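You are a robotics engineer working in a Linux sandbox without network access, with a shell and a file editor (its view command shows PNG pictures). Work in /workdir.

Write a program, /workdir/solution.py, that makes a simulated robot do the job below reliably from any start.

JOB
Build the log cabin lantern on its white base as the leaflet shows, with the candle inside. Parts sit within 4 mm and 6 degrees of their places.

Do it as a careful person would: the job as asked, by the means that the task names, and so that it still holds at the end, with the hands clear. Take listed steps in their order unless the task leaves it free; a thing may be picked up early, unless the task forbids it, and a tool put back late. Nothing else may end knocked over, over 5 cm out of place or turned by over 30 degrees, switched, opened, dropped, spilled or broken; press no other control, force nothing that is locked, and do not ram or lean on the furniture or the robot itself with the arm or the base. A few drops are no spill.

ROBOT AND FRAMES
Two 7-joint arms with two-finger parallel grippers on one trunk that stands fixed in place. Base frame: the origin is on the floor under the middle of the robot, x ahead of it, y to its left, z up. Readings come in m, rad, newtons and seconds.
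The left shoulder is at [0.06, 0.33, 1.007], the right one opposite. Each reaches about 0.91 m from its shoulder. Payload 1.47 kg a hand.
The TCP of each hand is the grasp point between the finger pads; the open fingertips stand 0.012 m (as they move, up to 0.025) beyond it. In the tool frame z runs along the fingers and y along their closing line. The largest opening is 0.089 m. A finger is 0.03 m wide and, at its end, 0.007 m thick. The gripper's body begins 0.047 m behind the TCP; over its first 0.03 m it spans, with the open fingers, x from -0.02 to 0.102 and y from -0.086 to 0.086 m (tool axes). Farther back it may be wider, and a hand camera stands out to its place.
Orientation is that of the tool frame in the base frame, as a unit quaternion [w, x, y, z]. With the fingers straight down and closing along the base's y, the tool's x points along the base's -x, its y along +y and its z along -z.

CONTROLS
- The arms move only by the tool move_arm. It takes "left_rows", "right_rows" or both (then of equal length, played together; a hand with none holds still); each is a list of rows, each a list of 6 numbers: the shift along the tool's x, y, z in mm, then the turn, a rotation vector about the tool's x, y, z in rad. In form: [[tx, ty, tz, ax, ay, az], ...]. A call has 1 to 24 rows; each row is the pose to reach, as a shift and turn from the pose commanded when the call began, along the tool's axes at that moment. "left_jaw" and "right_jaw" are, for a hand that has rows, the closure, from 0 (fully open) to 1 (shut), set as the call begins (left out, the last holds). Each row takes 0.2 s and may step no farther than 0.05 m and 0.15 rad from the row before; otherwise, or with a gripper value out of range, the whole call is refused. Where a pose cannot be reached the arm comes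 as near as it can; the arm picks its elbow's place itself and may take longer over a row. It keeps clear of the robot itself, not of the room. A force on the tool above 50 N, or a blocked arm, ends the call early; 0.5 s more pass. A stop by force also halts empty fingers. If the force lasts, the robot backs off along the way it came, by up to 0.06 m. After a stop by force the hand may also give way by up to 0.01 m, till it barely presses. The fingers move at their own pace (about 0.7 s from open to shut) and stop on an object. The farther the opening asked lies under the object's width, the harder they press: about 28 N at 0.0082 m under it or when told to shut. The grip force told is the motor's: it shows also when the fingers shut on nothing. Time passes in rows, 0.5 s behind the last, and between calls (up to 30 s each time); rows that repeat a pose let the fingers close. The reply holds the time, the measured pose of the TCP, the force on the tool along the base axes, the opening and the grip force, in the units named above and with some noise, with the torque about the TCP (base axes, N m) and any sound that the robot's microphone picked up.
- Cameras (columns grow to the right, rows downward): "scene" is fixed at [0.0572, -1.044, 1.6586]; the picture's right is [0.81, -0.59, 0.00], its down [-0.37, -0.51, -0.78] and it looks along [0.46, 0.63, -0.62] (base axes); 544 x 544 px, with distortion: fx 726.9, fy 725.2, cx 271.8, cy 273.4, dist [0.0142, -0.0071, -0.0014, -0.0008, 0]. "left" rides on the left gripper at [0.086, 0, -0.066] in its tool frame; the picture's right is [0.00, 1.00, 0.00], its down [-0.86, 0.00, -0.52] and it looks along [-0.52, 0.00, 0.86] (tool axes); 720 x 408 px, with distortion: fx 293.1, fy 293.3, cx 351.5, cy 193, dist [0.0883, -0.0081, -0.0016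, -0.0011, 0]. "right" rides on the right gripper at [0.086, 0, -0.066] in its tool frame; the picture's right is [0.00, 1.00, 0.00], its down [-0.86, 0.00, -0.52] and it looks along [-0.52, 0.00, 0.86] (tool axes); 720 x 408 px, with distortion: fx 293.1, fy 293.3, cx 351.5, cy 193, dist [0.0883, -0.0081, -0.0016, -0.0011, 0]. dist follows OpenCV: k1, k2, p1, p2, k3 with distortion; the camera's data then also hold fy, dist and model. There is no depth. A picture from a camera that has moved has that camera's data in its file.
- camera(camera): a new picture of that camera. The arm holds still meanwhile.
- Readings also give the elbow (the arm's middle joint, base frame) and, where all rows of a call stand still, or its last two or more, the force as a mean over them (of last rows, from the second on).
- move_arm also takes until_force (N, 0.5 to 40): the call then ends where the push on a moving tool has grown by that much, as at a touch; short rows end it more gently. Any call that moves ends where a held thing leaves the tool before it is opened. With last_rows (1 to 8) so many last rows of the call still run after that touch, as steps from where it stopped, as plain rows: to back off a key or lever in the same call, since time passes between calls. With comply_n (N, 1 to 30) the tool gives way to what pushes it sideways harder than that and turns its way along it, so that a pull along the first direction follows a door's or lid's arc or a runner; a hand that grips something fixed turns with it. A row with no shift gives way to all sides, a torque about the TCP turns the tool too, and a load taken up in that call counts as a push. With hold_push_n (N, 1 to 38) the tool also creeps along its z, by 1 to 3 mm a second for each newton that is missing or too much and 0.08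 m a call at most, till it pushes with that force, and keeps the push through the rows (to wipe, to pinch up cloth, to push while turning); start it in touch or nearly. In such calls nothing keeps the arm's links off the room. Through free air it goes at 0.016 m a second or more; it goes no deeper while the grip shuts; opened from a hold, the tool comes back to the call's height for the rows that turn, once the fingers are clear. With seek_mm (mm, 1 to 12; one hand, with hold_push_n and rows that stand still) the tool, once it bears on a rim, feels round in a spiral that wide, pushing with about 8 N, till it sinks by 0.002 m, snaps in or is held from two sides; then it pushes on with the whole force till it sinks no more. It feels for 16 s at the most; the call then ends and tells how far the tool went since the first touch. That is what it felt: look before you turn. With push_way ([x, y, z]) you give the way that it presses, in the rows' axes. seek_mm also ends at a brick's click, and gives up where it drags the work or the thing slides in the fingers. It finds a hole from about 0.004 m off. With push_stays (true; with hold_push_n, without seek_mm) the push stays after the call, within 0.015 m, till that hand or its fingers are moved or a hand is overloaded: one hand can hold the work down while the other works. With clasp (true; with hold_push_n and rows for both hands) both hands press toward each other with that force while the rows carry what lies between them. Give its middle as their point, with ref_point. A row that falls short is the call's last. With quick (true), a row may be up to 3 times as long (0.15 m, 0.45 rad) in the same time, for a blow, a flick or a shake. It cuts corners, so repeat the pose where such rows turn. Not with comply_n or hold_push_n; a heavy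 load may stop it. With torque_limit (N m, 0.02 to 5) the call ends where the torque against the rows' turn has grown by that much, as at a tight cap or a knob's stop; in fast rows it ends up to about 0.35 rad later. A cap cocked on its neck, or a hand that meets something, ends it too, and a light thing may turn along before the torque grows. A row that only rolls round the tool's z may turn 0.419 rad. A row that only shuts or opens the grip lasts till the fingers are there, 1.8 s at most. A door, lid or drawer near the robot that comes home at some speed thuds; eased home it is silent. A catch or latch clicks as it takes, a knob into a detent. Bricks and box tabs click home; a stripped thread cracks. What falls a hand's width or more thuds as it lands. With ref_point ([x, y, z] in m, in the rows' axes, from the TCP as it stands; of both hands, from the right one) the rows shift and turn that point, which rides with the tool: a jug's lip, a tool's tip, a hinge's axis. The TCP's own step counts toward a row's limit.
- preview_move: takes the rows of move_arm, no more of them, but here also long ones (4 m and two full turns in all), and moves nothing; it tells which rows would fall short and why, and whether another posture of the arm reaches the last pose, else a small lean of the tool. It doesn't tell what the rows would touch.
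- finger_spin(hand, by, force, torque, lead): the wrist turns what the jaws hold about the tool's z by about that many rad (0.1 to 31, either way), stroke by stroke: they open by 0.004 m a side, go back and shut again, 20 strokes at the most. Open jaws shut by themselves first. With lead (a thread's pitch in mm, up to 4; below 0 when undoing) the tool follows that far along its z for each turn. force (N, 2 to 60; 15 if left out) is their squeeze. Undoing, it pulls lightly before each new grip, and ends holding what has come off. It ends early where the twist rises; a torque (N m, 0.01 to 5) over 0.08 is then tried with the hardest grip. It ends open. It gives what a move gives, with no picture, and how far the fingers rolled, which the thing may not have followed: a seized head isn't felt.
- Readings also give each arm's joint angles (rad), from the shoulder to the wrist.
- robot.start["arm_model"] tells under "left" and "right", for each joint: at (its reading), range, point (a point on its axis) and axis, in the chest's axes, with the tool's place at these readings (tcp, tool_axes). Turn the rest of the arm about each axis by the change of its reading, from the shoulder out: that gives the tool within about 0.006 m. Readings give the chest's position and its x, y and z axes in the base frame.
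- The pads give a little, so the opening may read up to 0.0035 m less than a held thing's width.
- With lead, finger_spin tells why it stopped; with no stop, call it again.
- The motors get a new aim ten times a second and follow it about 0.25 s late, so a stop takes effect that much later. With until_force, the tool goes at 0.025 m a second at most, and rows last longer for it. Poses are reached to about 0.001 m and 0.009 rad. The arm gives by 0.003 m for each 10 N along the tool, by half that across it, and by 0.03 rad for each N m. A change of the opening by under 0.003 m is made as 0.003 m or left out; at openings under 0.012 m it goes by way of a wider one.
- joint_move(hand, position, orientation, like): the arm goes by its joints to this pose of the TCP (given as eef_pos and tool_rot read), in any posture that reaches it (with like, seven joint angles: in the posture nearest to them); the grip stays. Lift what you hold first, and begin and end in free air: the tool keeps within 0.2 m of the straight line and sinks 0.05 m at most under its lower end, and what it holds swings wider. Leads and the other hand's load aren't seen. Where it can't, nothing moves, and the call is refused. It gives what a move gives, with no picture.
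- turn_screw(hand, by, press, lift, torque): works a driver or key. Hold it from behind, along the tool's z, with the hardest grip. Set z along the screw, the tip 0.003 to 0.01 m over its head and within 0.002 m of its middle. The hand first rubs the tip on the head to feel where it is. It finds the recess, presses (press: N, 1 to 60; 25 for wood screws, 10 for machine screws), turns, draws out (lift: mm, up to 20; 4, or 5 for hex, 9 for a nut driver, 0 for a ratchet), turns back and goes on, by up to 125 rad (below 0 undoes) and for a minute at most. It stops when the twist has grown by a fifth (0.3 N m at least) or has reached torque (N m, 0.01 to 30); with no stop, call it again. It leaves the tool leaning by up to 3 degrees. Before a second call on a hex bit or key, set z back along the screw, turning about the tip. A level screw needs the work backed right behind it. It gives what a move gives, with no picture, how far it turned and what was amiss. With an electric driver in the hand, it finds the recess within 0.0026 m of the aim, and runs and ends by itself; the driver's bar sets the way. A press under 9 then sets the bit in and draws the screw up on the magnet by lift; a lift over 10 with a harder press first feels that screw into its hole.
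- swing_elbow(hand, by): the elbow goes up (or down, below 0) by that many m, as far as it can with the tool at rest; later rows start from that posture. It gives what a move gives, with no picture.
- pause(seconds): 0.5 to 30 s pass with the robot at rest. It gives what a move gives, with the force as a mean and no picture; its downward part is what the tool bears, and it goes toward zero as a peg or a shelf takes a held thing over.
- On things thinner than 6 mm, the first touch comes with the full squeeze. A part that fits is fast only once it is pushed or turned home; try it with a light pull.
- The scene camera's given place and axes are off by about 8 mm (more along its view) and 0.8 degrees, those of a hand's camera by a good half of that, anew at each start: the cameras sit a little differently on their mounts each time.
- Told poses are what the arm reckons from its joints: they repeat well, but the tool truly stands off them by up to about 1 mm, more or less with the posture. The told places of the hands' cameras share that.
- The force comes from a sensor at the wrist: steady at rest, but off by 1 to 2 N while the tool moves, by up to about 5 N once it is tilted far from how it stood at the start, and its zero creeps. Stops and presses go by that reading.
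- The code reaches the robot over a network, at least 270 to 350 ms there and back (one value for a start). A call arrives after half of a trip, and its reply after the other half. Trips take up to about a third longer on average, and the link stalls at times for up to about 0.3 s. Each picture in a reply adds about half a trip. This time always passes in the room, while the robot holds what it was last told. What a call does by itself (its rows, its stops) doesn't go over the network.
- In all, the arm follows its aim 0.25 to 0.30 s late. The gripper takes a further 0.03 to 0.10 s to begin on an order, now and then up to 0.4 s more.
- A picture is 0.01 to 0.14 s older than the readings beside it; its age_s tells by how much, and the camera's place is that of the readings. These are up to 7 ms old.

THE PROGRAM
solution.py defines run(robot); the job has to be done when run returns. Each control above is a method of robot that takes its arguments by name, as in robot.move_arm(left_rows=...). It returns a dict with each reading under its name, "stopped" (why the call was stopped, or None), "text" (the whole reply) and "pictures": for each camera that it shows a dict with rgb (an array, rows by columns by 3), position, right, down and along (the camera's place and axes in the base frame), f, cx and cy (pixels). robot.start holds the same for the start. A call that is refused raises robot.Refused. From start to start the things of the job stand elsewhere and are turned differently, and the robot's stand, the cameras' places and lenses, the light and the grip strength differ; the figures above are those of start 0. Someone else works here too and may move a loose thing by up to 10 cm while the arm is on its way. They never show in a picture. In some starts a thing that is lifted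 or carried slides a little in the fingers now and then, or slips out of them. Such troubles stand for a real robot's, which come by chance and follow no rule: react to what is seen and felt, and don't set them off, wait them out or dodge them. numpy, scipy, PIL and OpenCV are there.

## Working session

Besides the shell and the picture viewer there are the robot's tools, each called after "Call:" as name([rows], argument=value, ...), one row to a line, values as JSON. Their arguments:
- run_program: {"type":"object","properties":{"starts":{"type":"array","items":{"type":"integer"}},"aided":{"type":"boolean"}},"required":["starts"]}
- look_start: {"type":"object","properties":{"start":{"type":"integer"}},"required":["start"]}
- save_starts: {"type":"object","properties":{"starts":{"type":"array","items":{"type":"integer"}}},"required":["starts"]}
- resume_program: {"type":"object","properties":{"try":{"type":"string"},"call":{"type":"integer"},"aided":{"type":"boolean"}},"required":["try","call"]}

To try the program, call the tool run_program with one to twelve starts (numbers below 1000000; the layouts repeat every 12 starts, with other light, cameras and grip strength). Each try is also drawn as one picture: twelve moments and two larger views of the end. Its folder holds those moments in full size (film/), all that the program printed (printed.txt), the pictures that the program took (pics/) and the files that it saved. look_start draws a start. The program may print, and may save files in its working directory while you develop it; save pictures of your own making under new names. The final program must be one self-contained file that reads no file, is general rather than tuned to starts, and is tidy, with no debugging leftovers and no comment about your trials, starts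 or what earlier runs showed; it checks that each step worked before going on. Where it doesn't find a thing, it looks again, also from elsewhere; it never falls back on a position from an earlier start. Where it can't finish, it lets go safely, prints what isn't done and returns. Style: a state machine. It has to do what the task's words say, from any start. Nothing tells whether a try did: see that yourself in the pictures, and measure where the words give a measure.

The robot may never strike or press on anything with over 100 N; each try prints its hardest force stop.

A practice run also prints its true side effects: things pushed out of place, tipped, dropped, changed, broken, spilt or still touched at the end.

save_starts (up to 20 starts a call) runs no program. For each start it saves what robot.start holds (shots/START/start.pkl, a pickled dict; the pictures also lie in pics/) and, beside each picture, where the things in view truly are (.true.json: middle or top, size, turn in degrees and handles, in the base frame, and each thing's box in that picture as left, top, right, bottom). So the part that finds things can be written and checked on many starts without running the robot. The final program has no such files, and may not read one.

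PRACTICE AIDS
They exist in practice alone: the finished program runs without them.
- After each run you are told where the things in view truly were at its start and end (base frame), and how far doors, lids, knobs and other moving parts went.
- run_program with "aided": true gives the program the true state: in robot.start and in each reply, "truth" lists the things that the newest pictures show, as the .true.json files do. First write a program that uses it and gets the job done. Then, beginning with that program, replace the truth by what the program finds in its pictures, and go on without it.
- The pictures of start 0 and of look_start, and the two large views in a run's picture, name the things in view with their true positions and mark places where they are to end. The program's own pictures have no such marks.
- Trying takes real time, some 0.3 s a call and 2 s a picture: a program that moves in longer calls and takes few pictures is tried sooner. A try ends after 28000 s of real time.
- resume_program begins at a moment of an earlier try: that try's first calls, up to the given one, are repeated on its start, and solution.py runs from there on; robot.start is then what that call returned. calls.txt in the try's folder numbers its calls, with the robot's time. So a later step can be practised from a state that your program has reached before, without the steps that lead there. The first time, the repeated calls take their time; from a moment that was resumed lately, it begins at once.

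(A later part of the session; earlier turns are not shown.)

```bash
cd /workdir; sed -n 1,350p src/i_job.py
```

```text
# --------------------------------------------------------------------------------------
# The job: a state machine. Each state does its step, checks it and gives the next state
# --------------------------------------------------------------------------------------

HOVER = 17  # how high over its seat a part is lined up
BASE_LIMIT = 750  # up to this x of the base, the arms reach all the seats
FLAT = spread((1.5, 1.5, 0.15), (0.1, 0.1, 1.5))
FREE = spread(1.0, (3, 1, 1))
SEATED = spread((0.5, 0.5, 0.2), (0.4, 0.15, 0.3))
SLIDE = spread((3, 0.2, 3), (0.7, 5, 0.5))


class Stuck(Exception):
    """The job cannot go on."""


def sits(part, place, slack=1.0):
    """Whether a part is at a place, whichever way round it lies."""
    twin = nearest_twin(part.kind, place, part.pose)
    points = part.shape.middle + 0.75 * (part.shape.corners - part.shape.middle)
    off = apply(part.pose, points) - apply(twin, points)
    highest = 2.9 if part.kind in ("board", *ROUND) else 2.2
    return np.linalg.norm(off, axis=1).max() < 3.2 * slack and np.abs(off[:, 2]).max() < highest * slack


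def lies_flat(part):
    return part.pose[2, 2] > 0.9995 and part.pose[2, 3] < TABLE + 1


def footprint(thing, x, y):
    return apply(thing.pose, box(x, y, [0]))[[0, 2, 3, 1], :2]


class Job:
    def __init__(self, robot):
        self.robot = robot
        self.arms = [Arm(robot, "left"), Arm(robot, "right")]
        self.steps = leaflet_steps()
        self.seats = [seat for step in self.steps for seat in step]
        self.base, self.mat, self.leaflet = None, None, None
        self.loose, self.lost = [], []
        self.seat, self.plan, self.held, self.watchers, self.final = None, None, None, [], False
        self.tries, self.failed, self.inspected = Counter(), [], []

    def run(self):
        state = self.survey
        try:
            while state:
                state = state()
        except (Stuck, self.robot.Refused) as trouble:
            print("Stopped:", trouble)
            self.let_go()
        missing = [seat.kind for seat in self.seats if seat.part is None]
        print("Not in place: " + ", ".join(missing) if missing else "The lantern is built.")

    # What is known ---------------------------------------------------------------------

    @property
    def seated(self):
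        return [seat.part for seat in self.seats if seat.part]

    @property
    def things(self):
        return [thing for thing in (self.base, self.leaflet, *self.seated, *self.loose) if thing]

    def besides(self, part):
        return [thing for thing in self.things if thing is not part]

    def other(self, arm):
        return self.arms[arm is self.arms[0]]

    def place_of(self, seat):
        """The seat's pose, shifted and turned as the parts that bear it are."""
        place, points, shifts = self.base.pose @ seat.local, [], []
        for under in (under for under in seat.on if under.part):
            meant = nearest_twin(under.kind, self.base.pose @ under.local, under.part.pose)
            points.append(apply(inverse(place), under.part.middle) * EX)
            moved = apply(under.part.pose @ inverse(meant), apply(place, points[-1]))
            shifts.append(apply(inverse(place), moved) - points[-1])
        if not points:
            return place
        share = 0.5 if seat.kind.endswith("log") else 1.0
        yaw = (shifts[0][1] - shifts[-1][1]) / (points[0][0] - points[-1][0]) if len(points) > 1 else 0
        return place @ from_twist(share * np.r_[np.mean(shifts, axis=0)[:2], 0, 0, 0, yaw])

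    def on_mat(self, points):
        result = within(points, self.mat)
        if self.leaflet:
            result &= ~within(points, footprint(self.leaflet, (12, 400), (-215, 215)))
        return result

    def bears(self, seat):
        return any(other.part and seat in other.on for other in self.seats)

    def seat_part(self, seat, part):
        self.loose.remove(part)
        seat.part = part
        part.ride(self.base)
        part.anchor()

    def unseat(self, part):
        part.ride(None)
        for seat in self.seats:
            if seat.part is part:
                seat.part = None
                self.loose.append(part)
        self.inspected = [other for other in self.inspected if other is not part]

    def lose(self, part):
        self.unseat(part)
        self.loose.remove(part)
        self.lost.append(part)
        self.held = None if self.held is part else self.held

    # Moving and looking ------------------------------------------------------------------

    def travel(self, arm, joints):
        """Takes the arm to a posture by a free way. Gives whether it got there."""
        load = self.held if self.held and self.held.carrier is arm.grip else None
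        room, ends = Room(self.besides(load) + [self.other(arm).body()]), (arm.joints, joints)
        wide, narrow = Router(room, arm, load, 18), Router(room, arm, load, 10)
        for stop in wide.route(*ends) or narrow.route(*ends) or narrow.roundabout(*ends) or []:
            if arm.swing(stop):
                return False
        distance, angle = apart(arm.tool.pose, arm.chain.place(joints)[0])
        return distance < 12 and angle < 8

    def park(self, arm):
        if apart(arm.tool.pose, arm.park)[0] > 20:
            for _ in range(3):
                if self.travel(arm, arm.chain.posture(arm.park, arm.joints, 0.1)[0]):
                    return
                arm.go(shifted(arm.tool.pose, (-10, 0, 40)), 4, until_force=10)
            raise Stuck(f"the {arm.name} arm cannot get out of the way")

    def look_from(self, arm, views):
        """Pictures from those of the views (eye, target, yaw) that the arm can get to."""
        self.park(self.other(arm))
        pictures = []
        for view in views:
            joints = arm.chain.posture(arm.view(*view), arm.joints, 0.1)[0]
            if joints is not None and self.travel(arm, joints):
                if arm.opening < WIDEST - 10 and Room(self.things).gap(arm.tool.pose, hand_solids(WIDEST)) > 15:
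                    arm.set_opening(WIDEST)
                pictures.append(arm.look(self.other(arm)))
                pictures[-1].read_colours(self.things)
        return pictures

    def look_all_over(self, arm, shift=0):
        side, y = arm.side, 35 * (arm.side - 1) + shift
        return self.look_from(arm, [((520, 300 * side + y, 1060), (570, 300 * side + y, TABLE), 0),
                                    ((700, 430 * side + y, 1020), (720, 300 * side + y, TABLE), -70 * side),
                                    ((660, 390 * side + y, 1060), (750, 380 * side + y, TABLE), 0),
                                    ((640, 130 * side + y, 1020), (730, 80 * side + y, TABLE), -20 * side)])

    def look_round(self, point):
        """Pictures of a point from above and from the sides."""
        point, pictures = np.r_[point[:2], min(point[2], TABLE + 60)], []
        x, y = np.clip(point[0] - 70, 480, 690), point[1]
        for arm in sorted(self.arms, key=lambda arm: np.linalg.norm(arm.tool.pose[:3, 3] - point)):
            if y * arm.side > -220:
                pictures += self.look_from(arm, [((x, y + 40 * arm.side, 1070), point, 0),
                                                 ((x + 40, y + 170 * arm.side, 1030), point, -65 * arm.side),
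                                                 ((x - 130, y + 90 * arm.side, 1000), point, -22 * arm.side)])
        return pictures

    def look_at_cabin(self, arm):
        """Pictures of the cabin from the front and from the arm's side."""
        middle = apply(self.base.pose @ CABIN, 70 * EZ)
        return self.look_from(arm, [(middle + (-215, 10 * arm.side, 130), middle, 0),
                                    (middle + (-120, 190 * arm.side, 140), middle, -58 * arm.side)])

    def sharpen(self, pictures, reaches=(5, 3, 2, 1.5), doubtful=()):
        """Fits the hands' poses and all known things to the pictures."""
        free = {picture.tool: spread(1.0, 0.12) for picture in pictures}
        free[self.base] = spread((1, 1, 0.1), (0.03, 0.03, 0.3))
        free.update({part: FREE if part in doubtful else SEATED for part in self.seated})
        for part in self.loose:
            free[part] = FLAT if lies_flat(part) else FREE
        if self.held:
            arm = next(arm for arm in self.arms if arm.grip is self.held.carrier)
            free.update({self.held: spread(0.2, (1, 0.1, 0.1)), arm.grip: SLIDE, arm.tool: spread(1.0, 0.12)})
        fit(pictures, self.besides(self.leaflet), free, reaches, self.things)

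    def check_base(self, pictures):
        """Where the base has been shifted, follows it with all that is built on it."""
        base, built, was = self.base, [self.base, *self.seated], self.base.pose
        judge = Search(pictures, self.besides(base))
        support = judge.support(base)
        if support.edges > 0.45 or support.seen < 0.12:
            return
        places = np.array([was @ pose((x, y, 0)) @ turn(EZ, yaw) for x, y, yaw in
                           box(range(-100, 101, 20), range(-100, 101, 20), range(-24, 25, 8))])
        search = Search(pictures, [thing for thing in self.things if thing not in built])
        scores = 3 * search.colour_score(base.shape, places, 500)[0]
        scores += sum(search.colour_score(part.shape, places @ part.local, 60)[0] for part in self.seated) / len(built)
        results = [(max(support.edges + 0.25, 0.6), was)]
        for place in [was, *places[np.argsort(-scores)[:6]]]:
            base.put(place)
            fit(pictures, built, {base: spread((12, 12, 0.1), (0.02, 0.02, 6))}, (20, 14, 9, 6, 4, 3, 2), search.known)
            results.append((judge.support(base).edges, base.pose))
        base.put(max(results, key=lambda result: result[0])[1])

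    def check_neighbours(self, pictures):
        """Counts as lost the loose parts that should show in the pictures and do not."""
        things = self.things
        middles = np.array([thing.middle for thing in things])
        odds, areas = sum(picture.agreement(things) * (np.linalg.norm(middles - picture.pose[:3, 3], axis=1) < 550)
                          for picture in pictures)
        for thing, total, area in zip(things, odds, areas):
            if thing in self.loose and thing is not self.held and area > 120 and total < -0.1 * area:
                if Search(pictures, self.besides(thing)).support(thing).absent:
                    self.lose(thing)

    def check_cabin(self, pictures):
        """From the top down, takes back as loose or lost what does not sit right."""
        for seat in reversed(self.seats):
            if seat.part and not self.bears(seat):
                part, known = seat.part, seat.part in self.inspected
                support = self.trace(pictures, part, spread(2, 2), gain=0.25 if known else 0.1)
                if support.absent and not (known and (support.colour > -0.1 or support.edges > 0.4)):
                    self.lose(part)
                elif not sits(part, self.place_of(seat), 1.15 if known else 1):
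                    self.unseat(part)
        for part in self.seated:
            part.anchor()

    def take_in(self, pictures, reaches=(5, 3, 2, 1.5), doubtful=()):
        if not pictures:
            raise Stuck("the camera cannot be brought to where it has to look")
        self.sharpen(pictures, reaches, doubtful)
        was = self.base.pose
        self.check_base(pictures)
        if apart(was, self.base.pose)[0] > 0.5:
            self.sharpen(pictures, reaches, doubtful)

    def trace(self, pictures, part, sizes, pivot=None, gain=0.04):
        """Gives a part's support. Where that is poor, the part is first sought near by: some times
        these sizes of twist about the pivot away."""
        search = Search(pictures, self.besides(part))
        support, place = search.support(part), part.pose
        for scale in (1, 2.5, 5):
            if support.edges > 0.6 or support.seen < 0.15:
                break
            trial = Thing(part.kind, place)
            search.align(trial, scale * sizes, pivot)
            fit(pictures, [trial], {trial: spread(0.5, 0.7)}, (3, 2, 1.5), search.known)
            if search.support(trial).worth > support.worth + gain + 0.02 * scale:
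                part.put(trial.pose)
                part.nominal = None
                self.sharpen(pictures, (3, 2, 1.5))
                support = search.support(part)
        return support

    def observe(self, arms, part):
        """Takes a picture with each of the arms, fits everything to them, and gives the support of one part."""
        sizes, pivot = spread((3, 3, 0), (0, 0, 2)) if lies_flat(part) else spread(1.6, 1.8), None
        if part is self.held:
            sizes, pivot = spread((3, 0.1, 3), (1, 4, 0.3)), inverse(part.local)
        pictures = [arm.look(self.other(arm)) for arm in arms]
        for picture in pictures:
            picture.read_colours(self.things)
        self.take_in(pictures)
        support = self.trace(pictures, part, sizes, pivot, 0.02)
        self.check_neighbours(pictures)
        return support

    def observe_held(self):
        """Sees whether the part has slid in the fingers.

        Its own hand's camera judges its distance poorly, so from that alone a slight change is not believed.
        """
        arm, part = self.plan.arm, self.held
        grip, local = arm.grip.local, part.local
        support = self.observe(self.watchers, part)
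        change = to_twist(arm.grip.local @ part.local @ inverse(grip @ local) @ grip)[:3] - grip[:3, 3]
        sight = unit(grip[:3, 3] - CAMERA[:3, 3])
        across, angle = np.linalg.norm(np.cross(change, sight)), apart(arm.grip.local @ part.local, grip @ local)[1]
        if self.watchers == [arm] and across < 1.2 and abs(change @ sight) < 2.5 and angle < 2:
            arm.grip.local, part.local = grip, local
        return support

    def post_watchers(self, place):
        """A hand does not see a board that it holds by the faces, nor the ridge's notches.
        For those, the other hand comes to watch the place."""
        plan, helper, target, views = self.plan, self.other(self.plan.arm), place[:3, 3], []
        if plan.part.kind == "board" and abs(plan.hold[2, 1]) > 0.9:
            views = [((-back, aside, 230), 0, yaw) for back, aside, yaw in box((90, 130), (110, 160), (40, 70, 0))]
        elif plan.part.kind == "ridge" and self.held and self.final:
            views = [((-210, aside, up), 25, aside / 4) for up in (95, 130) for aside in (20, 80, 140)]
        self.watchers = [plan.arm]
        for (x, y, z), below, yaw in views:
            view = helper.view(target + (x, y * helper.side, z), target - below * EZ, -yaw * helper.side)
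            joints, strain = helper.chain.posture(view, helper.joints, 0.1)
            if strain < 4 and self.travel(helper, joints):
                self.watchers = [plan.arm, helper] if below else [helper]
                break

    # States -----------------------------------------------------------------------------

    def survey(self):
        """Finds the cameras' true places, the mat, the base, the leaflet and the parts."""
        for shift in (0, 50, -50):
            pictures = []
            for arm in self.arms:
                new = self.look_all_over(arm, shift)
                if new and not shift:
                    find_mount(new[len(new) // 2])
                pictures += new
            self.mat = find_mat(pictures)
            self.base = None if self.mat is None else find_base(pictures, self.mat)
            if self.base:
                break
        else:
            raise Stuck("the base was not found")
        mounts = {arm.mount: spread((0.1, 0.1, 0.5), 0.5) for arm in self.arms}
        fit(pictures, [self.base], {**mounts, self.base: spread((8, 8, 0.3), (0.05, 0.05, 3))}, (6, 5, 4, 3, 2))
        self.leaflet = find_leaflet(pictures, self.mat, [self.base])
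        self.lost = [Thing(seat.kind, self.base.pose) for seat in self.seats]
        for _ in range(4):
            self.gather(pictures, "upright", self.on_mat)
            free = {arm.mount: spread((0.3, 0.3, 0.5), 0.5) for arm in self.arms}
            free.update({picture.tool: spread(0.7, 0.08) for picture in pictures})
            free.update({thing: FLAT for thing in self.besides(self.leaflet)})
            fit(pictures, self.besides(self.leaflet), free, (4, 3, 2, 1.5), self.things)
            if not self.lost:
                break
        return self.choose

    def gather(self, pictures, lying, allowed, hints=()):
        """Finds lost parts in the pictures."""
        kinds = [part.kind for part in self.lost]
        for found in Search(pictures, self.things).collect(kinds, allowed, lying, hints):
            kin = [part for part in self.lost if part.kind == found.kind]
            self.lost.remove(min(kin, key=lambda part: np.linalg.norm(part.middle - found.middle)))
            found.put(nearest_twin(found.kind, found.pose, np.eye(4)))
            for part in list(self.loose):
                if Room([part]).gap(found.pose, found.shape.solids, 0, False) < -5:
                    self.lose(part)
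            self.loose.append(found)

    def search(self):
        """Looks for the lost parts: round where they last were, then all over the table."""
        tours = [lambda: self.look_round(self.lost[0].middle)]
        tours += [lambda shift=shift: [p for arm in self.arms for p in self.look_all_over(arm, shift)]
                  for shift in (40, -40)]
        for tour in tours + tours[:1]:
            pictures = tour()
```

```bash
cd /workdir; sed -n 350,690p src/i_job.py
```

```text
            pictures = tour()
            if pictures:
                self.take_in(pictures)
                self.gather_all(pictures)
                self.check_neighbours(pictures)
                self.check_cabin(pictures)
                self.gather_all(pictures)
            if not self.lost:
                return self.choose
        raise Stuck("not found: " + ", ".join(part.kind for part in self.lost))

    def gather_all(self, pictures):
        """Seeks the lost parts in all the ways that they can lie, most closely where they last were."""
        def near(points):
            spans = [np.linalg.norm((points - part.middle)[..., :2], axis=-1) for part in self.lost]
            return self.on_mat(points) & (np.min(spans, axis=0) < 140)

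        for lying, allowed, hints in (("upright", self.on_mat, ()), ("piled", near, self.lost),
                                      ("fallen", self.on_mat, ()), ("piled", near, ()),
                                      ("piled", self.on_mat, ()), ("piled", near, self.lost)):
            if self.lost:
                self.gather(pictures, lying, allowed, hints)

    def choose(self):
        """Picks the next seat in the leaflet's order, a part for it and a way to get it there."""
        if self.lost:
            return self.search
        step = next((step for step in self.steps if not all(seat.part for seat in step)), [])
        empty = [seat for seat in step if not seat.part]
        if any(seat.part and seat.part not in self.inspected for seat in self.seats if seat not in step):
            return self.inspect
        if not empty:
            return self.finish
        if self.base.pose[0, 3] > BASE_LIMIT and self.tries[self.base] < 4:
            self.tries[self.base] += 1
            self.plan, self.final = self.planner(self.base).slid(BASE_LIMIT - 20), False
            return self.approach if self.plan else self.choose
        self.seat = max(empty, key=lambda seat: round(self.place_of(seat)[0, 3] / 30))
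        self.tries[self.seat] += 1
        if self.tries[self.seat] > 16:
            raise Stuck(f"the {self.seat.kind} does not get to its seat")
        for seat, part in itertools.product([self.seat] if self.seat.kind == "board" else empty, self.loose):
            if part.kind == seat.kind and sits(part, self.place_of(seat)):
                self.seat_part(seat, part)
                return self.choose
        strays = self.strays()
        parts = strays[-1:] or [part for part in self.loose if part.kind == self.seat.kind]
        self.plan, self.final = None, False
        if parts[0].kind == self.seat.kind and len(strays) < 2:
            self.plan_seating(parts, empty)
        self.plan = self.plan or self.plan_clearing(parts, strays)
        if self.plan is None:
            raise Stuck(f"no way was found to move a {parts[0].kind}")
        return self.approach

    def strays(self):
        """The loose parts that lie on the base, the cabin or one another, the highest last."""
        outline = footprint(self.base, (-145, 145), (-85, 85))
        found = [part for part in self.loose
                 if within(apply(part.pose, part.shape.cloud), outline, 5).any() or not at_rest(part, [])]
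        return sorted(found, key=lambda part: part.middle[2])

    def planner(self, part, shun=None):
        return Planner(self.arms, part, self.besides(part), self.mat, self.failed, shun)

    def plan_seating(self, parts, empty):
        """Plans to take one of the parts to the seat: at once, or else by way of another place."""
        place, planners = self.place_of(self.seat), [self.planner(part) for part in parts]
        spare = [self.place_of(seat) for seat in empty if seat is not self.seat and seat.kind == "board"]
        direct = cheapest(planner.direct(planner.part.pose, place) for planner in planners)
        self.final = direct is not None
        self.plan = direct or cheapest(planner.staged(place, spare) for planner in planners)

    def plan_clearing(self, parts, strays):
        """A transfer that makes one of the parts easier to take, or else takes away what is in their way."""
        movable = self.loose + [seat.part for seat in self.seats if strays and seat.part and not self.bears(seat)]
        gaps = {other: min(Room([other]).gap(part.pose, part.shape.solids, 110, False) for part in parts)
                for other in movable if other not in parts and not self.tries[other]}
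        awkward = [part for part in parts if (part in strays or not lies_flat(part)) and self.tries[part] < 3]
        for part in awkward + sorted((other for other in gaps if gaps[other] < 100), key=gaps.get):
            planner = self.planner(part, None if part in parts else parts[0].middle)
            plan = planner.aside() or planner.handed() or planner.nearer()
            if plan:
                self.tries[part] += 1
                self.unseat(part)
                return plan
        return None

    def reach(self, plan):
        """Brings the hand near the part, opened a little wider than that. Gives whether it got there."""
        arm, opening = plan.arm, min(plan.width + PLAY, WIDEST)
        if arm.opening > opening + 3:
            arm.set_opening(opening)
        if not self.travel(arm, plan.pick.empty_joints):
            self.failed.append(plan)
            return False
        if arm.opening < opening - 3:
            arm.set_opening(opening)
        return True

    def close_on(self, plan):
        """Takes the part. Gives whether, by the opening, that is between the fingers; if not, backs off."""
        arm, part, tool = plan.arm, plan.part, plan.part.pose @ plan.hold
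        above = tool @ inverse(plan.pick.tool) @ plan.pick.empty
        stopped = arm.follow([above] + line_of(above, tool, 3.5), plan.width + PLAY, until_force=8)
        if not stopped and apart(arm.tool.pose, tool)[0] > 2:
            arm.go(tool, 1.5, until_force=8)
        if apart(arm.tool.pose, tool)[0] < 3:
            arm.set_opening(0)
            if abs(arm.opening + 0.4 - plan.width) < 2.5:
                miss = to_twist(inverse(arm.tool.pose) @ tool) * [1, 0, 1, 0, 1, 0]
                arm.grip.local = pose((0, 0, fingertip(plan.width) - 8))
                part.put(arm.tool.pose @ from_twist(miss) @ inverse(plan.hold))
                part.ride(arm.grip)
                self.held = part
                return True
            arm.set_opening(plan.width + PLAY)
        arm.go(above, 10)
        self.failed.append(plan)
        return False

    def open_and_back_off(self):
        plan, arm, self.held = self.plan, self.plan.arm, None
        arm.set_opening(plan.width + PLAY)
        arm.go(shifted(arm.tool.pose, (plan.drop.empty - plan.drop.tool)[:3, 3]), 8)

    def approach(self):
        """Brings the hand near the part, and sees whether that still lies where it was."""
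        plan, arm, part = self.plan, self.plan.arm, self.plan.part
        self.park(self.other(arm))
        if not self.reach(plan):
            self.park(arm)
            return self.choose
        planned = plan.pick.tool @ inverse(plan.hold)
        self.post_watchers(planned)
        support = self.observe(self.watchers, part)
        distance, angle = apart(planned, part.pose)
        moved = distance > 4 or angle > 5
        if part in self.loose and (support.absent or (moved and support.edges < 0.45)):
            self.lose(part)
        if self.lost or moved:
            return self.choose
        return self.slide if part is self.base else self.grasp

    def slide(self):
        """Draws the base, which stands too far away, nearer by the candle's ring, and sees where it has got to."""
        plan, arm, was = self.plan, self.plan.arm, self.base.pose
        if self.close_on(plan):
            start = arm.tool.pose
            arm.go(shifted(start, (plan.goal - was)[:3, 3]), 5, until_force=20)
            self.base.ride(None)
            self.base.put(shifted(was, (arm.tool.pose - start)[:3, 3] * [1, 1, 0]))
            self.open_and_back_off()
        self.inspected = []
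        return self.inspect

    def grasp(self):
        self.park(self.other(self.plan.arm))
        if self.close_on(self.plan):
            return self.carry
        self.lose(self.plan.part)
        return self.search

    def holding(self):
        return self.plan.arm.opening > 2.5

    def carry(self):
        plan, arm = self.plan, self.plan.arm
        arm.go(shifted(arm.tool.pose, plan.pick.loaded[:3, 3] - plan.pick.tool[:3, 3]), 8)
        arrived = self.holding() and self.travel(arm, plan.drop.loaded_joints)
        if not self.holding():
            return self.dropped
        if not arrived:
            return self.put_back
        self.post_watchers(plan.goal)
        return self.hand_over if plan.drop.aloft else self.line_up

    def hand_over(self):
        """The other hand takes the part out of the first one, by a hold with which it can be set upright."""
        first, part, giver, taker = self.plan, self.held, self.plan.arm, self.other(self.plan.arm)
        self.observe_held()
        for _ in range(4):
            second = first.planner.taken_over(taker, part.pose, giver.body()) if self.holding() else None
            if second and self.reach(second):
                planned = part.pose
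                seen = not self.observe([taker], part).absent
                if seen and max(apart(planned, part.pose)) < 5 and self.close_on(second):
                    giver.set_opening(first.width + PLAY)
                    giver.go(giver.tool.pose @ inverse(first.drop.tool) @ first.drop.empty, 8)
                    self.plan = second
                    self.park(giver)
                    return self.carry
            giver.set_opening(0)
        return self.put_back if self.holding() else self.dropped

    def dropped(self):
        self.lose(self.held)
        return self.search

    def goal(self):
        """The tool's pose at which the held part, as it lies in the fingers, is at its goal."""
        place = self.place_of(self.seat) if self.final else self.plan.goal
        in_hand = inverse(self.plan.arm.tool.pose) @ self.held.pose
        return nearest_twin(self.held.kind, place, self.held.pose) @ inverse(in_hand)

    def line_up(self):
        """Sees how the part lies in the fingers, and brings it right over its goal.
        One that has slid too far is put back."""
        arm = self.plan.arm
        for _ in range(5):
            if abs(arm.opening - self.plan.width) > 5 or self.observe_held().absent:
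                break
            over = shifted(self.goal(), HOVER * EZ)
            distance, angle = apart(arm.tool.pose, over)
            if np.linalg.norm((over - arm.tool.pose)[:2, 3]) > 35 or angle > 30:
                break
            if distance < 1.8 and angle < 0.8:
                return self.lower
            above = shifted(over, max(arm.tool.pose[2, 3] - over[2, 3], 0) * EZ)
            arm.follow(line_of(arm.tool.pose, above, 8) + line_of(above, over, 4), until_force=8)
            if not self.holding():
                return self.dropped
        return self.put_back

    def descend(self, tool):
        """Lowers the held part toward the tool's pose till it bears. Gives how far above it that is."""
        arm = self.plan.arm
        top = shifted(tool, max(arm.tool.pose[2, 3] - tool[2, 3], 0) * EZ)
        arm.follow([top] + line_of(top, shifted(tool, (-3.5 if self.final else -8) * EZ), 1.5), until_force=5)
        return arm.tool.pose[2, 3] - tool[2, 3]

    def rub(self, tool, way, size):
        """Slides the held part to and fro under a light push, so that it drops in where it had caught."""
        arm = self.plan.arm
        pressed = shifted(tool, (arm.tool.pose[2, 3] - tool[2, 3] - 1.3) * EZ)
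        arm.follow([shifted(pressed, size * np.sin(angle) * way) for angle in np.linspace(0, 2 * np.pi, 13)])
        return self.descend(tool)

    def lower(self):
        """Lowers the part till it bears, and works it in where it has caught on a rim."""
        arm, part, tool = self.plan.arm, self.held, self.goal()
        height = self.descend(tool)
        along, across = part.pose[:3, :2].T
        for way, size in ((across, 1.8), (along, 2.0), (across, 2.8), (along, 2.8)):
            if self.holding() and self.final and (height > 3.5 or (height > 1.6 and size <= 2)):
                height = self.rub(tool, way, size)
        caught = height > 3.5
        if self.final and part.kind == "ridge" and not caught and not self.seen_seated():
            self.rub(tool, along, 2.6)
            caught = not self.seen_seated()
        if not self.holding():
            return self.dropped
        if caught:
            arm.go(shifted(tool, LIFT * EZ), 6)
            self.tries[self.seat] += 1
            return self.line_up if self.tries[self.seat] % 4 else self.put_back
        return self.centre if self.final and part.kind not in ("board", *ROUND) else self.release

    def seen_seated(self):
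        """Whether the held part shows in its seat; one that turns in the fingers can seem so by its height alone."""
        self.observe_held()
        return sits(self.held, self.place_of(self.seat), 0.85)

    def centre(self):
        """The joints of the cabin have play: draws the seated part, and the stack with it, to the middle of that."""
        arm, part = self.plan.arm, self.held
        off = (apply(self.base.pose @ self.seat.local, part.shape.middle) - part.middle) * [1, 1, 0]
        if np.linalg.norm(off) > 1.1:
            arm.go(shifted(arm.tool.pose, off), 0.7, until_force=8)
        return self.release

    def put_back(self):
        """Sets the held part down: where it came from, or on the mat if it came from the other hand."""
        plan, arm = self.plan, self.plan.arm
        self.failed.append(plan)
        self.inspected = [part for part in self.inspected if all(part is not seat.part for seat in self.seat.on)]
        self.park(self.other(arm))
        if not plan.pick.aloft:
            plan.goal, plan.drop, self.final = plan.pick.tool @ inverse(plan.hold), plan.pick, False
        if not self.travel(arm, plan.drop.loaded_joints):
            if not self.holding():
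                return self.dropped
            raise Stuck(f"the {self.held.kind} cannot be set down")
        self.post_watchers(plan.goal)
        self.observe_held()
        arm.go(shifted(self.goal(), -3 * EZ), 2, until_force=5)
        return self.release

    def release(self):
        """Lets go, backs off, and sees whether the part lies as it should."""
        plan, part = self.plan, self.held
        place = nearest_twin(part.kind, self.place_of(self.seat) if self.final else plan.goal, part.pose)
        aside = apply(inverse(place), part.middle) - part.shape.middle
        part.ride(None)
        part.put(place @ pose(aside * [1, 1, 0]))
        self.open_and_back_off()
        if self.final:
            self.seat_part(self.seat, part)
        support = self.observe(self.watchers, part)
        part.nominal = part.local if self.final else None
        if part not in self.lost and (plan in self.failed or support.absent or not sits(part, place, 1.5)):
            self.lose(part)
        for other in list(self.loose):
            if other is not part and not at_rest(other, self.besides(other)):
                self.lose(other)
        return self.choose

    def inspect(self):
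        """Looks at the cabin from two sides, and sees whether its parts sit right."""
        pictures = self.look_at_cabin(self.plan.arm) or self.look_round(self.base.middle)
        self.take_in(pictures, (7, 5, 4, 3, 2, 1.5), [part for part in self.seated if part not in self.inspected])
        self.check_cabin(pictures)
        self.inspected = self.seated
        return self.choose

    def finish(self):
        for arm in self.arms:
            self.park(arm)

    def let_go(self):
        """Sets down what is held, and takes the hands away."""
        try:
            if self.held:
                arm = self.plan.arm
                arm.go(shifted(arm.tool.pose, (TABLE - self.held.middle[2]) * EZ), 3, until_force=5)
                arm.set_opening(self.plan.width + PLAY)
                self.held.ride(None)
                self.held = None
                arm.go(shifted(arm.tool.pose, LIFT * EZ), 8)
            self.finish()
        except (Stuck, self.robot.Refused) as trouble:
            print("The hands could not be parked:", trouble)


def run(robot):
    Job(robot).run()
```

```bash
cd /workdir; cat dev/hooks.py; cat w/show.py; cat w/ed.py; cat w/h.py; cat w/sum.py; grep -n told_tool -r src dev w/*.py
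```

```text
# ---- development hooks ----
import pickle as _pk, time as _tm, traceback as _tb
np.set_printoptions(precision=1, suppress=True, linewidth=200, legacy='1.25')
_LOG = open('log.txt', 'w'); _STATE = {'t': 0, 'n': 0}; _SNAP = []
def _log(*a): print('%4d %3d' % (_STATE['t'], _STATE['n']), *a, file=_LOG, flush=True)
def _tw(t): return to_twist(t) * [1, 1, 1, 57.3, 57.3, 57.3]
class _Robot:
    def __init__(s, r): s.r = r; s.start = r.start; s.Refused = r.Refused
    def __getattr__(s, name):
        def call(**kw):
            try: rep = getattr(s.r, name)(**kw)
            except s.r.Refused as e: _log('   REFUSED', name, str(e)[:200]); raise
            _STATE['n'] += 1; _STATE['t'] = rep.get('t', _STATE['t'])
            if name != 'camera':
                h = kw.get('hand') or ('left' if 'left_rows' in kw else 'right')
                odd = [l for l in rep['text'].split('\n') if any(w in l for w in ('reach', 'sound', 'Sound', 'short', 'thud', 'heard'))]
                _log('   ', name[:4], h[0], len(kw.get(h + '_rows', [])), 1000 * np.array(rep[h + '_eef_pos']), 'F', np.array(rep[h + '_force']), 'w%.1f' % (1000 * rep[h + '_grip_width']), (rep['stopped'] or '')[:90], *[o[:150] for o in odd])
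            return rep
        return call
def _wrap_state(name):
    f = getattr(Job, name)
    def g(self):
        t0 = _tm.process_time(); _log(name.upper()); pre = [(s_, s_.part) for s_ in self.seats if s_.part]; was = list(self.inspected); nxt = f(self)
        if name == 'choose' and nxt is not None and nxt.__name__ == 'approach':
            p = self.plan
            _log('  plan', p.part.kind, p.part.pose[:3, 3], 'final' if self.final else 'HAND' if p.drop.aloft else 'STAGE', p.goal[:3, 3], p.arm.name, 'z', np.round(10 * p.pick.tool[:3, 2]), np.round(10 * p.drop.tool[:3, 2]), 'w', p.width, 'at', p.hold[:3, 3], 'cost %.1f cpu %.1f' % (p.cost, _tm.process_time() - t0))
        if name == 'survey': _log('  survey', len(self.loose), [t.kind for t in self.lost], self.leaflet and self.leaflet.pose[:2, 3], [_tw(a.mount.local) for a in self.arms], 'cpu %.1f' % (_tm.process_time() - t0))
        if name == 'release' and self.seat.part: _log('  seated', self.seat.kind, _tw(inverse(nearest_twin(self.seat.kind, self.seat.local, self.seat.part.local)) @ self.seat.part.local))
        if name == 'inspect':
            for s_, p_ in pre:
                o = _tw(inverse(nearest_twin(p_.kind, self.place_of(s_), p_.pose)) @ p_.pose); u = Search(_STATE['pics'], self.besides(p_)).support(p_)
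                if p_ not in was or s_.part is None or u.worth < 0.7 and u.seen > .2: _log('  insp', 'ok ' if s_.part else 'BAD', p_.kind, o, 'e%.2f c%.2f s%.2f' % (u.edges, u.colour, u.seen), 'abs %.1f' % np.linalg.norm(p_.middle - apply(self.base.pose @ s_.local, p_.shape.middle)))
            _snap(self, _STATE['pics'])
        if name == 'choose': _pk.dump(_state(self), open('state_%03d.pkl' % _STATE['n'], 'wb'))
        return nxt
    g.__name__ = name; setattr(Job, name, g)
def _state(j):
    return dict(base=j.base.pose, leaflet=j.leaflet and j.leaflet.pose, mat=j.mat, loose=[(t.kind, t.pose) for t in j.loose], lost=[(t.kind, t.pose) for t in j.lost],
                seats=[s.part and s.part.local for s in j.seats], mounts=[a.mount.local for a in j.arms], joints=[a.joints for a in j.arms], tools=[a.tool.pose for a in j.arms], openings=[a.opening for a in j.arms])
for _n in [n for n in 'survey search choose approach grasp carry dropped line_up lower put_back release finish inspect centre hand_over slide'.split() if hasattr(Job, n)]: _wrap_state(_n)
_look = Arm.look
def _look2(self, other):
    p = _look(self, other); p.n = _STATE['n']; p.hand = self.name; p.opening = self.opening; return p
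Arm.look = _look2
_sharpen = Job.sharpen
def _snap(self, pictures):
    for p in pictures: _SNAP.append(dict(n=p.n, hand=p.hand, told=p.tool.carrier.pose, tool=p.tool.local, mount=p.mount.local, opening=p.opening, things=[(t.kind, t.pose) for t in self.things], held=self.held and self.things.index(self.held)))
    _pk.dump(_SNAP, open('snaps.pkl', 'wb'))
_observe = Job.observe
def _observe2(self, arms, part):
    hand = next((a for a in self.arms if part.carrier is a.grip), None); arm = arms[0]
    before = inverse(hand.tool.pose) @ part.pose if hand else part.pose; lost = list(self.lost); pics = []
    for a in arms: a.look = lambda o, a=a: (pics.append(Arm.look(a, o)), pics[-1])[1]
    s = _observe(self, arms, part)
    for a in arms: del a.look
    after = inverse(hand.tool.pose) @ part.pose if hand else part.pose
    _log('  see', part.kind, 'e%.2f c%.2f s%.2f' % (s.edges, s.colour, s.seen), 'moved', _tw(inverse(before) @ after), 'slack', arm.tool.pose[:3, 3] - arm.tool.carrier.pose[:3, 3], *['LOST ' + t.kind for t in self.lost if t not in lost])
    _snap(self, pics); return s
Job.observe = _observe2
_gather = Job.gather
def _gather2(self, pictures, lying, *a):
    n = len(self.loose); _gather(self, pictures, lying, *a)
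    def sup(t): u = Search(pictures, self.besides(t)).support(t); return 'e%.2f c%.2f' % (u.edges, u.colour)
    _log('  gather', lying, [(t.kind, t.middle, t.pose[2, :3], sup(t)) for t in self.loose[n:]] if len(self.loose) - n < 4 else len(self.loose) - n)
    if len(self.loose) > n or _STATE.get('last') is not pictures: _snap(self, pictures)
    _STATE['last'] = pictures
Job.gather = _gather2
_lf = Job.look_from
def _lf2(self, arm, views):
    _STATE['pics'] = _lf(self, arm, views)
    if len(_STATE['pics']) < len(views): _log('  VIEWS', len(_STATE['pics']), 'of', len(views))
    return _STATE['pics']
Job.look_from = _lf2
_cb = Job.check_base
def _cb2(self, pictures):
    was = self.base.pose; t0 = _tm.process_time(); _cb(self, pictures)
    if _tm.process_time() - t0 > 1.0 * len(pictures) or apart(was, self.base.pose)[0] > .1: _log('  BASE', _tw(inverse(was) @ self.base.pose))
Job.check_base = _cb2
_lose = Job.lose
def _lose2(self, part):
    _log('  lose', part.kind, part.pose[:3, 3]); _lose(self, part)
Job.lose = _lose2
_ds = Job.descend
def _ds2(self, tool):
    h = _ds(self, tool); _log('  height %.1f' % h); return h
Job.descend = _ds2
_route = Router.route
def _route2(self, a, b):
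    t0 = _tm.process_time(); r = _route(self, a, b)
    if r is None or _tm.process_time() - t0 > 2: _log('  route', r and len(r), 'gaps %.1f %.1f cpu %.1f' % (self.gap(a), self.gap(b), _tm.process_time() - t0), a, b)
    return r
Router.route = _route2
def run(robot):
    job = Job(_Robot(robot))
    try: job.run()
    except Exception: _log(_tb.format_exc()); print(_tb.format_exc()[-600:])
exec(open('/workdir/w/dev.py').read())
def snaps(d): return pickle.load(open(d+'/snaps.pkl','rb'))
def pic_files(d):
    return [f for f in sorted(glob.glob(d+'/pics/*.png'),key=lambda f:int(os.path.basename(f).split('_')[0])) if not os.path.basename(f).startswith('000')]
def restore(d,s,cache={}):
    if d not in cache: cache[d]=[(f,told_tool(json.load(open(f[:-4]+'.json')))) for f in pic_files(d)]
    f=[f for f,t in cache[d] if np.abs(t-s['told']).max()<1e-6 and s['hand'] in f][0]
    p=load(f,{s['hand']:Guess(s['mount'])},s['opening']); p.tool.local=s['tool']
    return p,[Thing(a,b) for a,b in s['things']]
if __name__=='__main__':
    d=glob.glob('/workdir/runs/'+sys.argv[1]+'*')[0]; S={s['n']:s for s in snaps(d)}; ims=[]
    ns=[int(a) for a in sys.argv[2:] if a[0]!='-']
    for n in ns:
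        n=min(S,key=lambda k:abs(k-n)); p,T=restore(d,S[n]); im=draw(p,[] if '-r' in sys.argv else T,2 if '-2' in sys.argv else 1); cv2.putText(im,str(n),(5,22),0,.7,(0,255,255),2); ims.append(im)
    sheet(ims)
def rep(f,old,new,cnt=1):
    f='/workdir/src/'+f if '/' not in f else f
    s=open(f).read(); assert s.count(old)>=1,('missing',old[:60]); assert cnt!=1 or s.count(old)==1,('multi',old[:60]); open(f,'w').write(s.replace(old,new))
def cut(f,a,b,new):
    f='/workdir/src/'+f if '/' not in f else f
    s=open(f).read(); i=s.index(a); j=s.index(b,i+1) if b else len(s); open(f,'w').write(s[:i]+new+s[j:])
exec(open('/workdir/w/show.py').read().split("if __name__")[0])
def case(run,ns):
    d=glob.glob('/workdir/runs/'+run+'*')[0]; S={}
    for s in snaps(d): S.setdefault(s['n'],s)
    pics=[]
    for n in ns:
        p,T=restore(d,S[n]); pics.append(p)
    for p in pics: p.read_colours(T)
    return pics,T
def st(s): return 'e%.2f c%.2f s%.2f'%(s.edges,s.colour,s.seen)
class R_:
    Refused=KeyError
def job_at(run,n):
    d=glob.glob('/workdir/runs/'+run+'*')[0]; k=int(d.split('start')[-1])%12
    r=R_(); r.start=pickle.load(open('/workdir/shots/%d/start.pkl'%k,'rb')); j=Job(r); s=pickle.load(open(d+'/state_%03d.pkl'%n,'rb'))
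    j.base=Thing('base',s['base']); j.leaflet=Thing('leaflet',s['leaflet']); j.mat=s['mat']; j.loose=[Thing(*a) for a in s['loose']]; j.lost=[Thing(*a) for a in s['lost']]
    for seat,l in zip(j.seats,s['seats']):
        if l is not None: seat.part=Thing(seat.kind,s['base']@l); seat.part.ride(j.base); seat.part.anchor()
    for a,m,q,t,o in zip(j.arms,s['mounts'],s['joints'],s['tools'],s['openings']): a.mount.local=m; a.joints=q; a._stand(t); a.opening=o
    j.inspected=j.seated
    return j
import sys,glob,re,os
import numpy as np
for d in sorted(sum([glob.glob('/workdir/runs/'+a+'*') for a in sys.argv[1:] if a[0]!='-'],[])):
    if not os.path.exists(d+'/log.txt'): continue
    L=open(d+'/log.txt').read().split('\n'); print('==',os.path.basename(d),L[-2][:9],open(d+'/printed.txt').read().strip().replace('\n',' | ')[-200:])
    worst=0; wi=0; H=[]; low=0; plan=''; said=''; g=0; state=''
    for l in L:
        b=l[8:].strip(); out=None
        if b.startswith('plan'): plan=l; 
        if b.startswith('see'):
            e=float(re.search(r' e([\d.]+)',b)[1]); m=np.array(re.search(r'moved \[(.*?)\]',b)[1].split(),float)
            if e<0.45 or np.abs(m[:3]).max()>3 or np.abs(m[3:]).max()>3 or 'LOST' in b: out=re.sub(r'slack \[.*?\]','',l)
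        elif b.startswith('seated'):
            m=np.array(re.search(r'\[(.*?)\]',b)[1].split(),float); worst=max(worst,np.linalg.norm(m[:3]))
            if np.linalg.norm(m[:3])>2.2: out=l
        elif b in('DROPPED','PUT_BACK') or b.startswith(('route None','REFUSED')) or (b.startswith('survey') and '[]' not in b): out=l[:120]
        elif b.startswith('gather') and '[]' not in b and g: out=l.replace('array','')
        elif b.startswith(('move','join')):
            if re.search('hud|eard|ound',b) or (re.search('stopped',b) and state not in('LOWER','PUT_BACK')) or re.search('reach|short',b): out=l[:60]+l[60:][-110:]
        if b.startswith('height'): H.append(b[7:])
        if b.startswith('insp'):
            a=float(b.split()[-1]); wi=max(wi,a)
            if 'BAD' in b or a>2.8 or '-i' in sys.argv: out=l
        if b.startswith(('Trace','BASE','CHAOS','HAND_')): out=l
        if b.startswith('lose') and state!='DROPPED': out=l
        if b.startswith('survey'): g=1
        if b.isupper() and ' ' not in b:
            if H and (len(H)>1+('ridge' in plan and 'final' in plan) or abs(float(H[-1]))>2): print('      heights',*H,l[:9],plan[16:26])
            H=[]; state=b
        if out:
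            if plan!=said and '-q' not in sys.argv: print(' ',re.sub(' +',' ',plan)[:140]); said=plan
            print('   ',re.sub(' +',' ',out)[:190])
    print('   worst seat %.1f inspected %.1f'%(worst,wi))
src/e_picture.py:28:def told_tool(data):
src/g_arm.py:72:        self._stand(told_tool(data))
w/dev.py:7:    t=Guess(carrier=Guess(told_tool(d)),nominal=np.eye(4))
w/show.py:6:    if d not in cache: cache[d]=[(f,told_tool(json.load(open(f[:-4]+'.json')))) for f in pic_files(d)]
w/t71.py:6:        o.append(to_twist(inverse(t)@told_tool(s['pictures'][h]))*[1,1,1,57.3,57.3,57.3])
```

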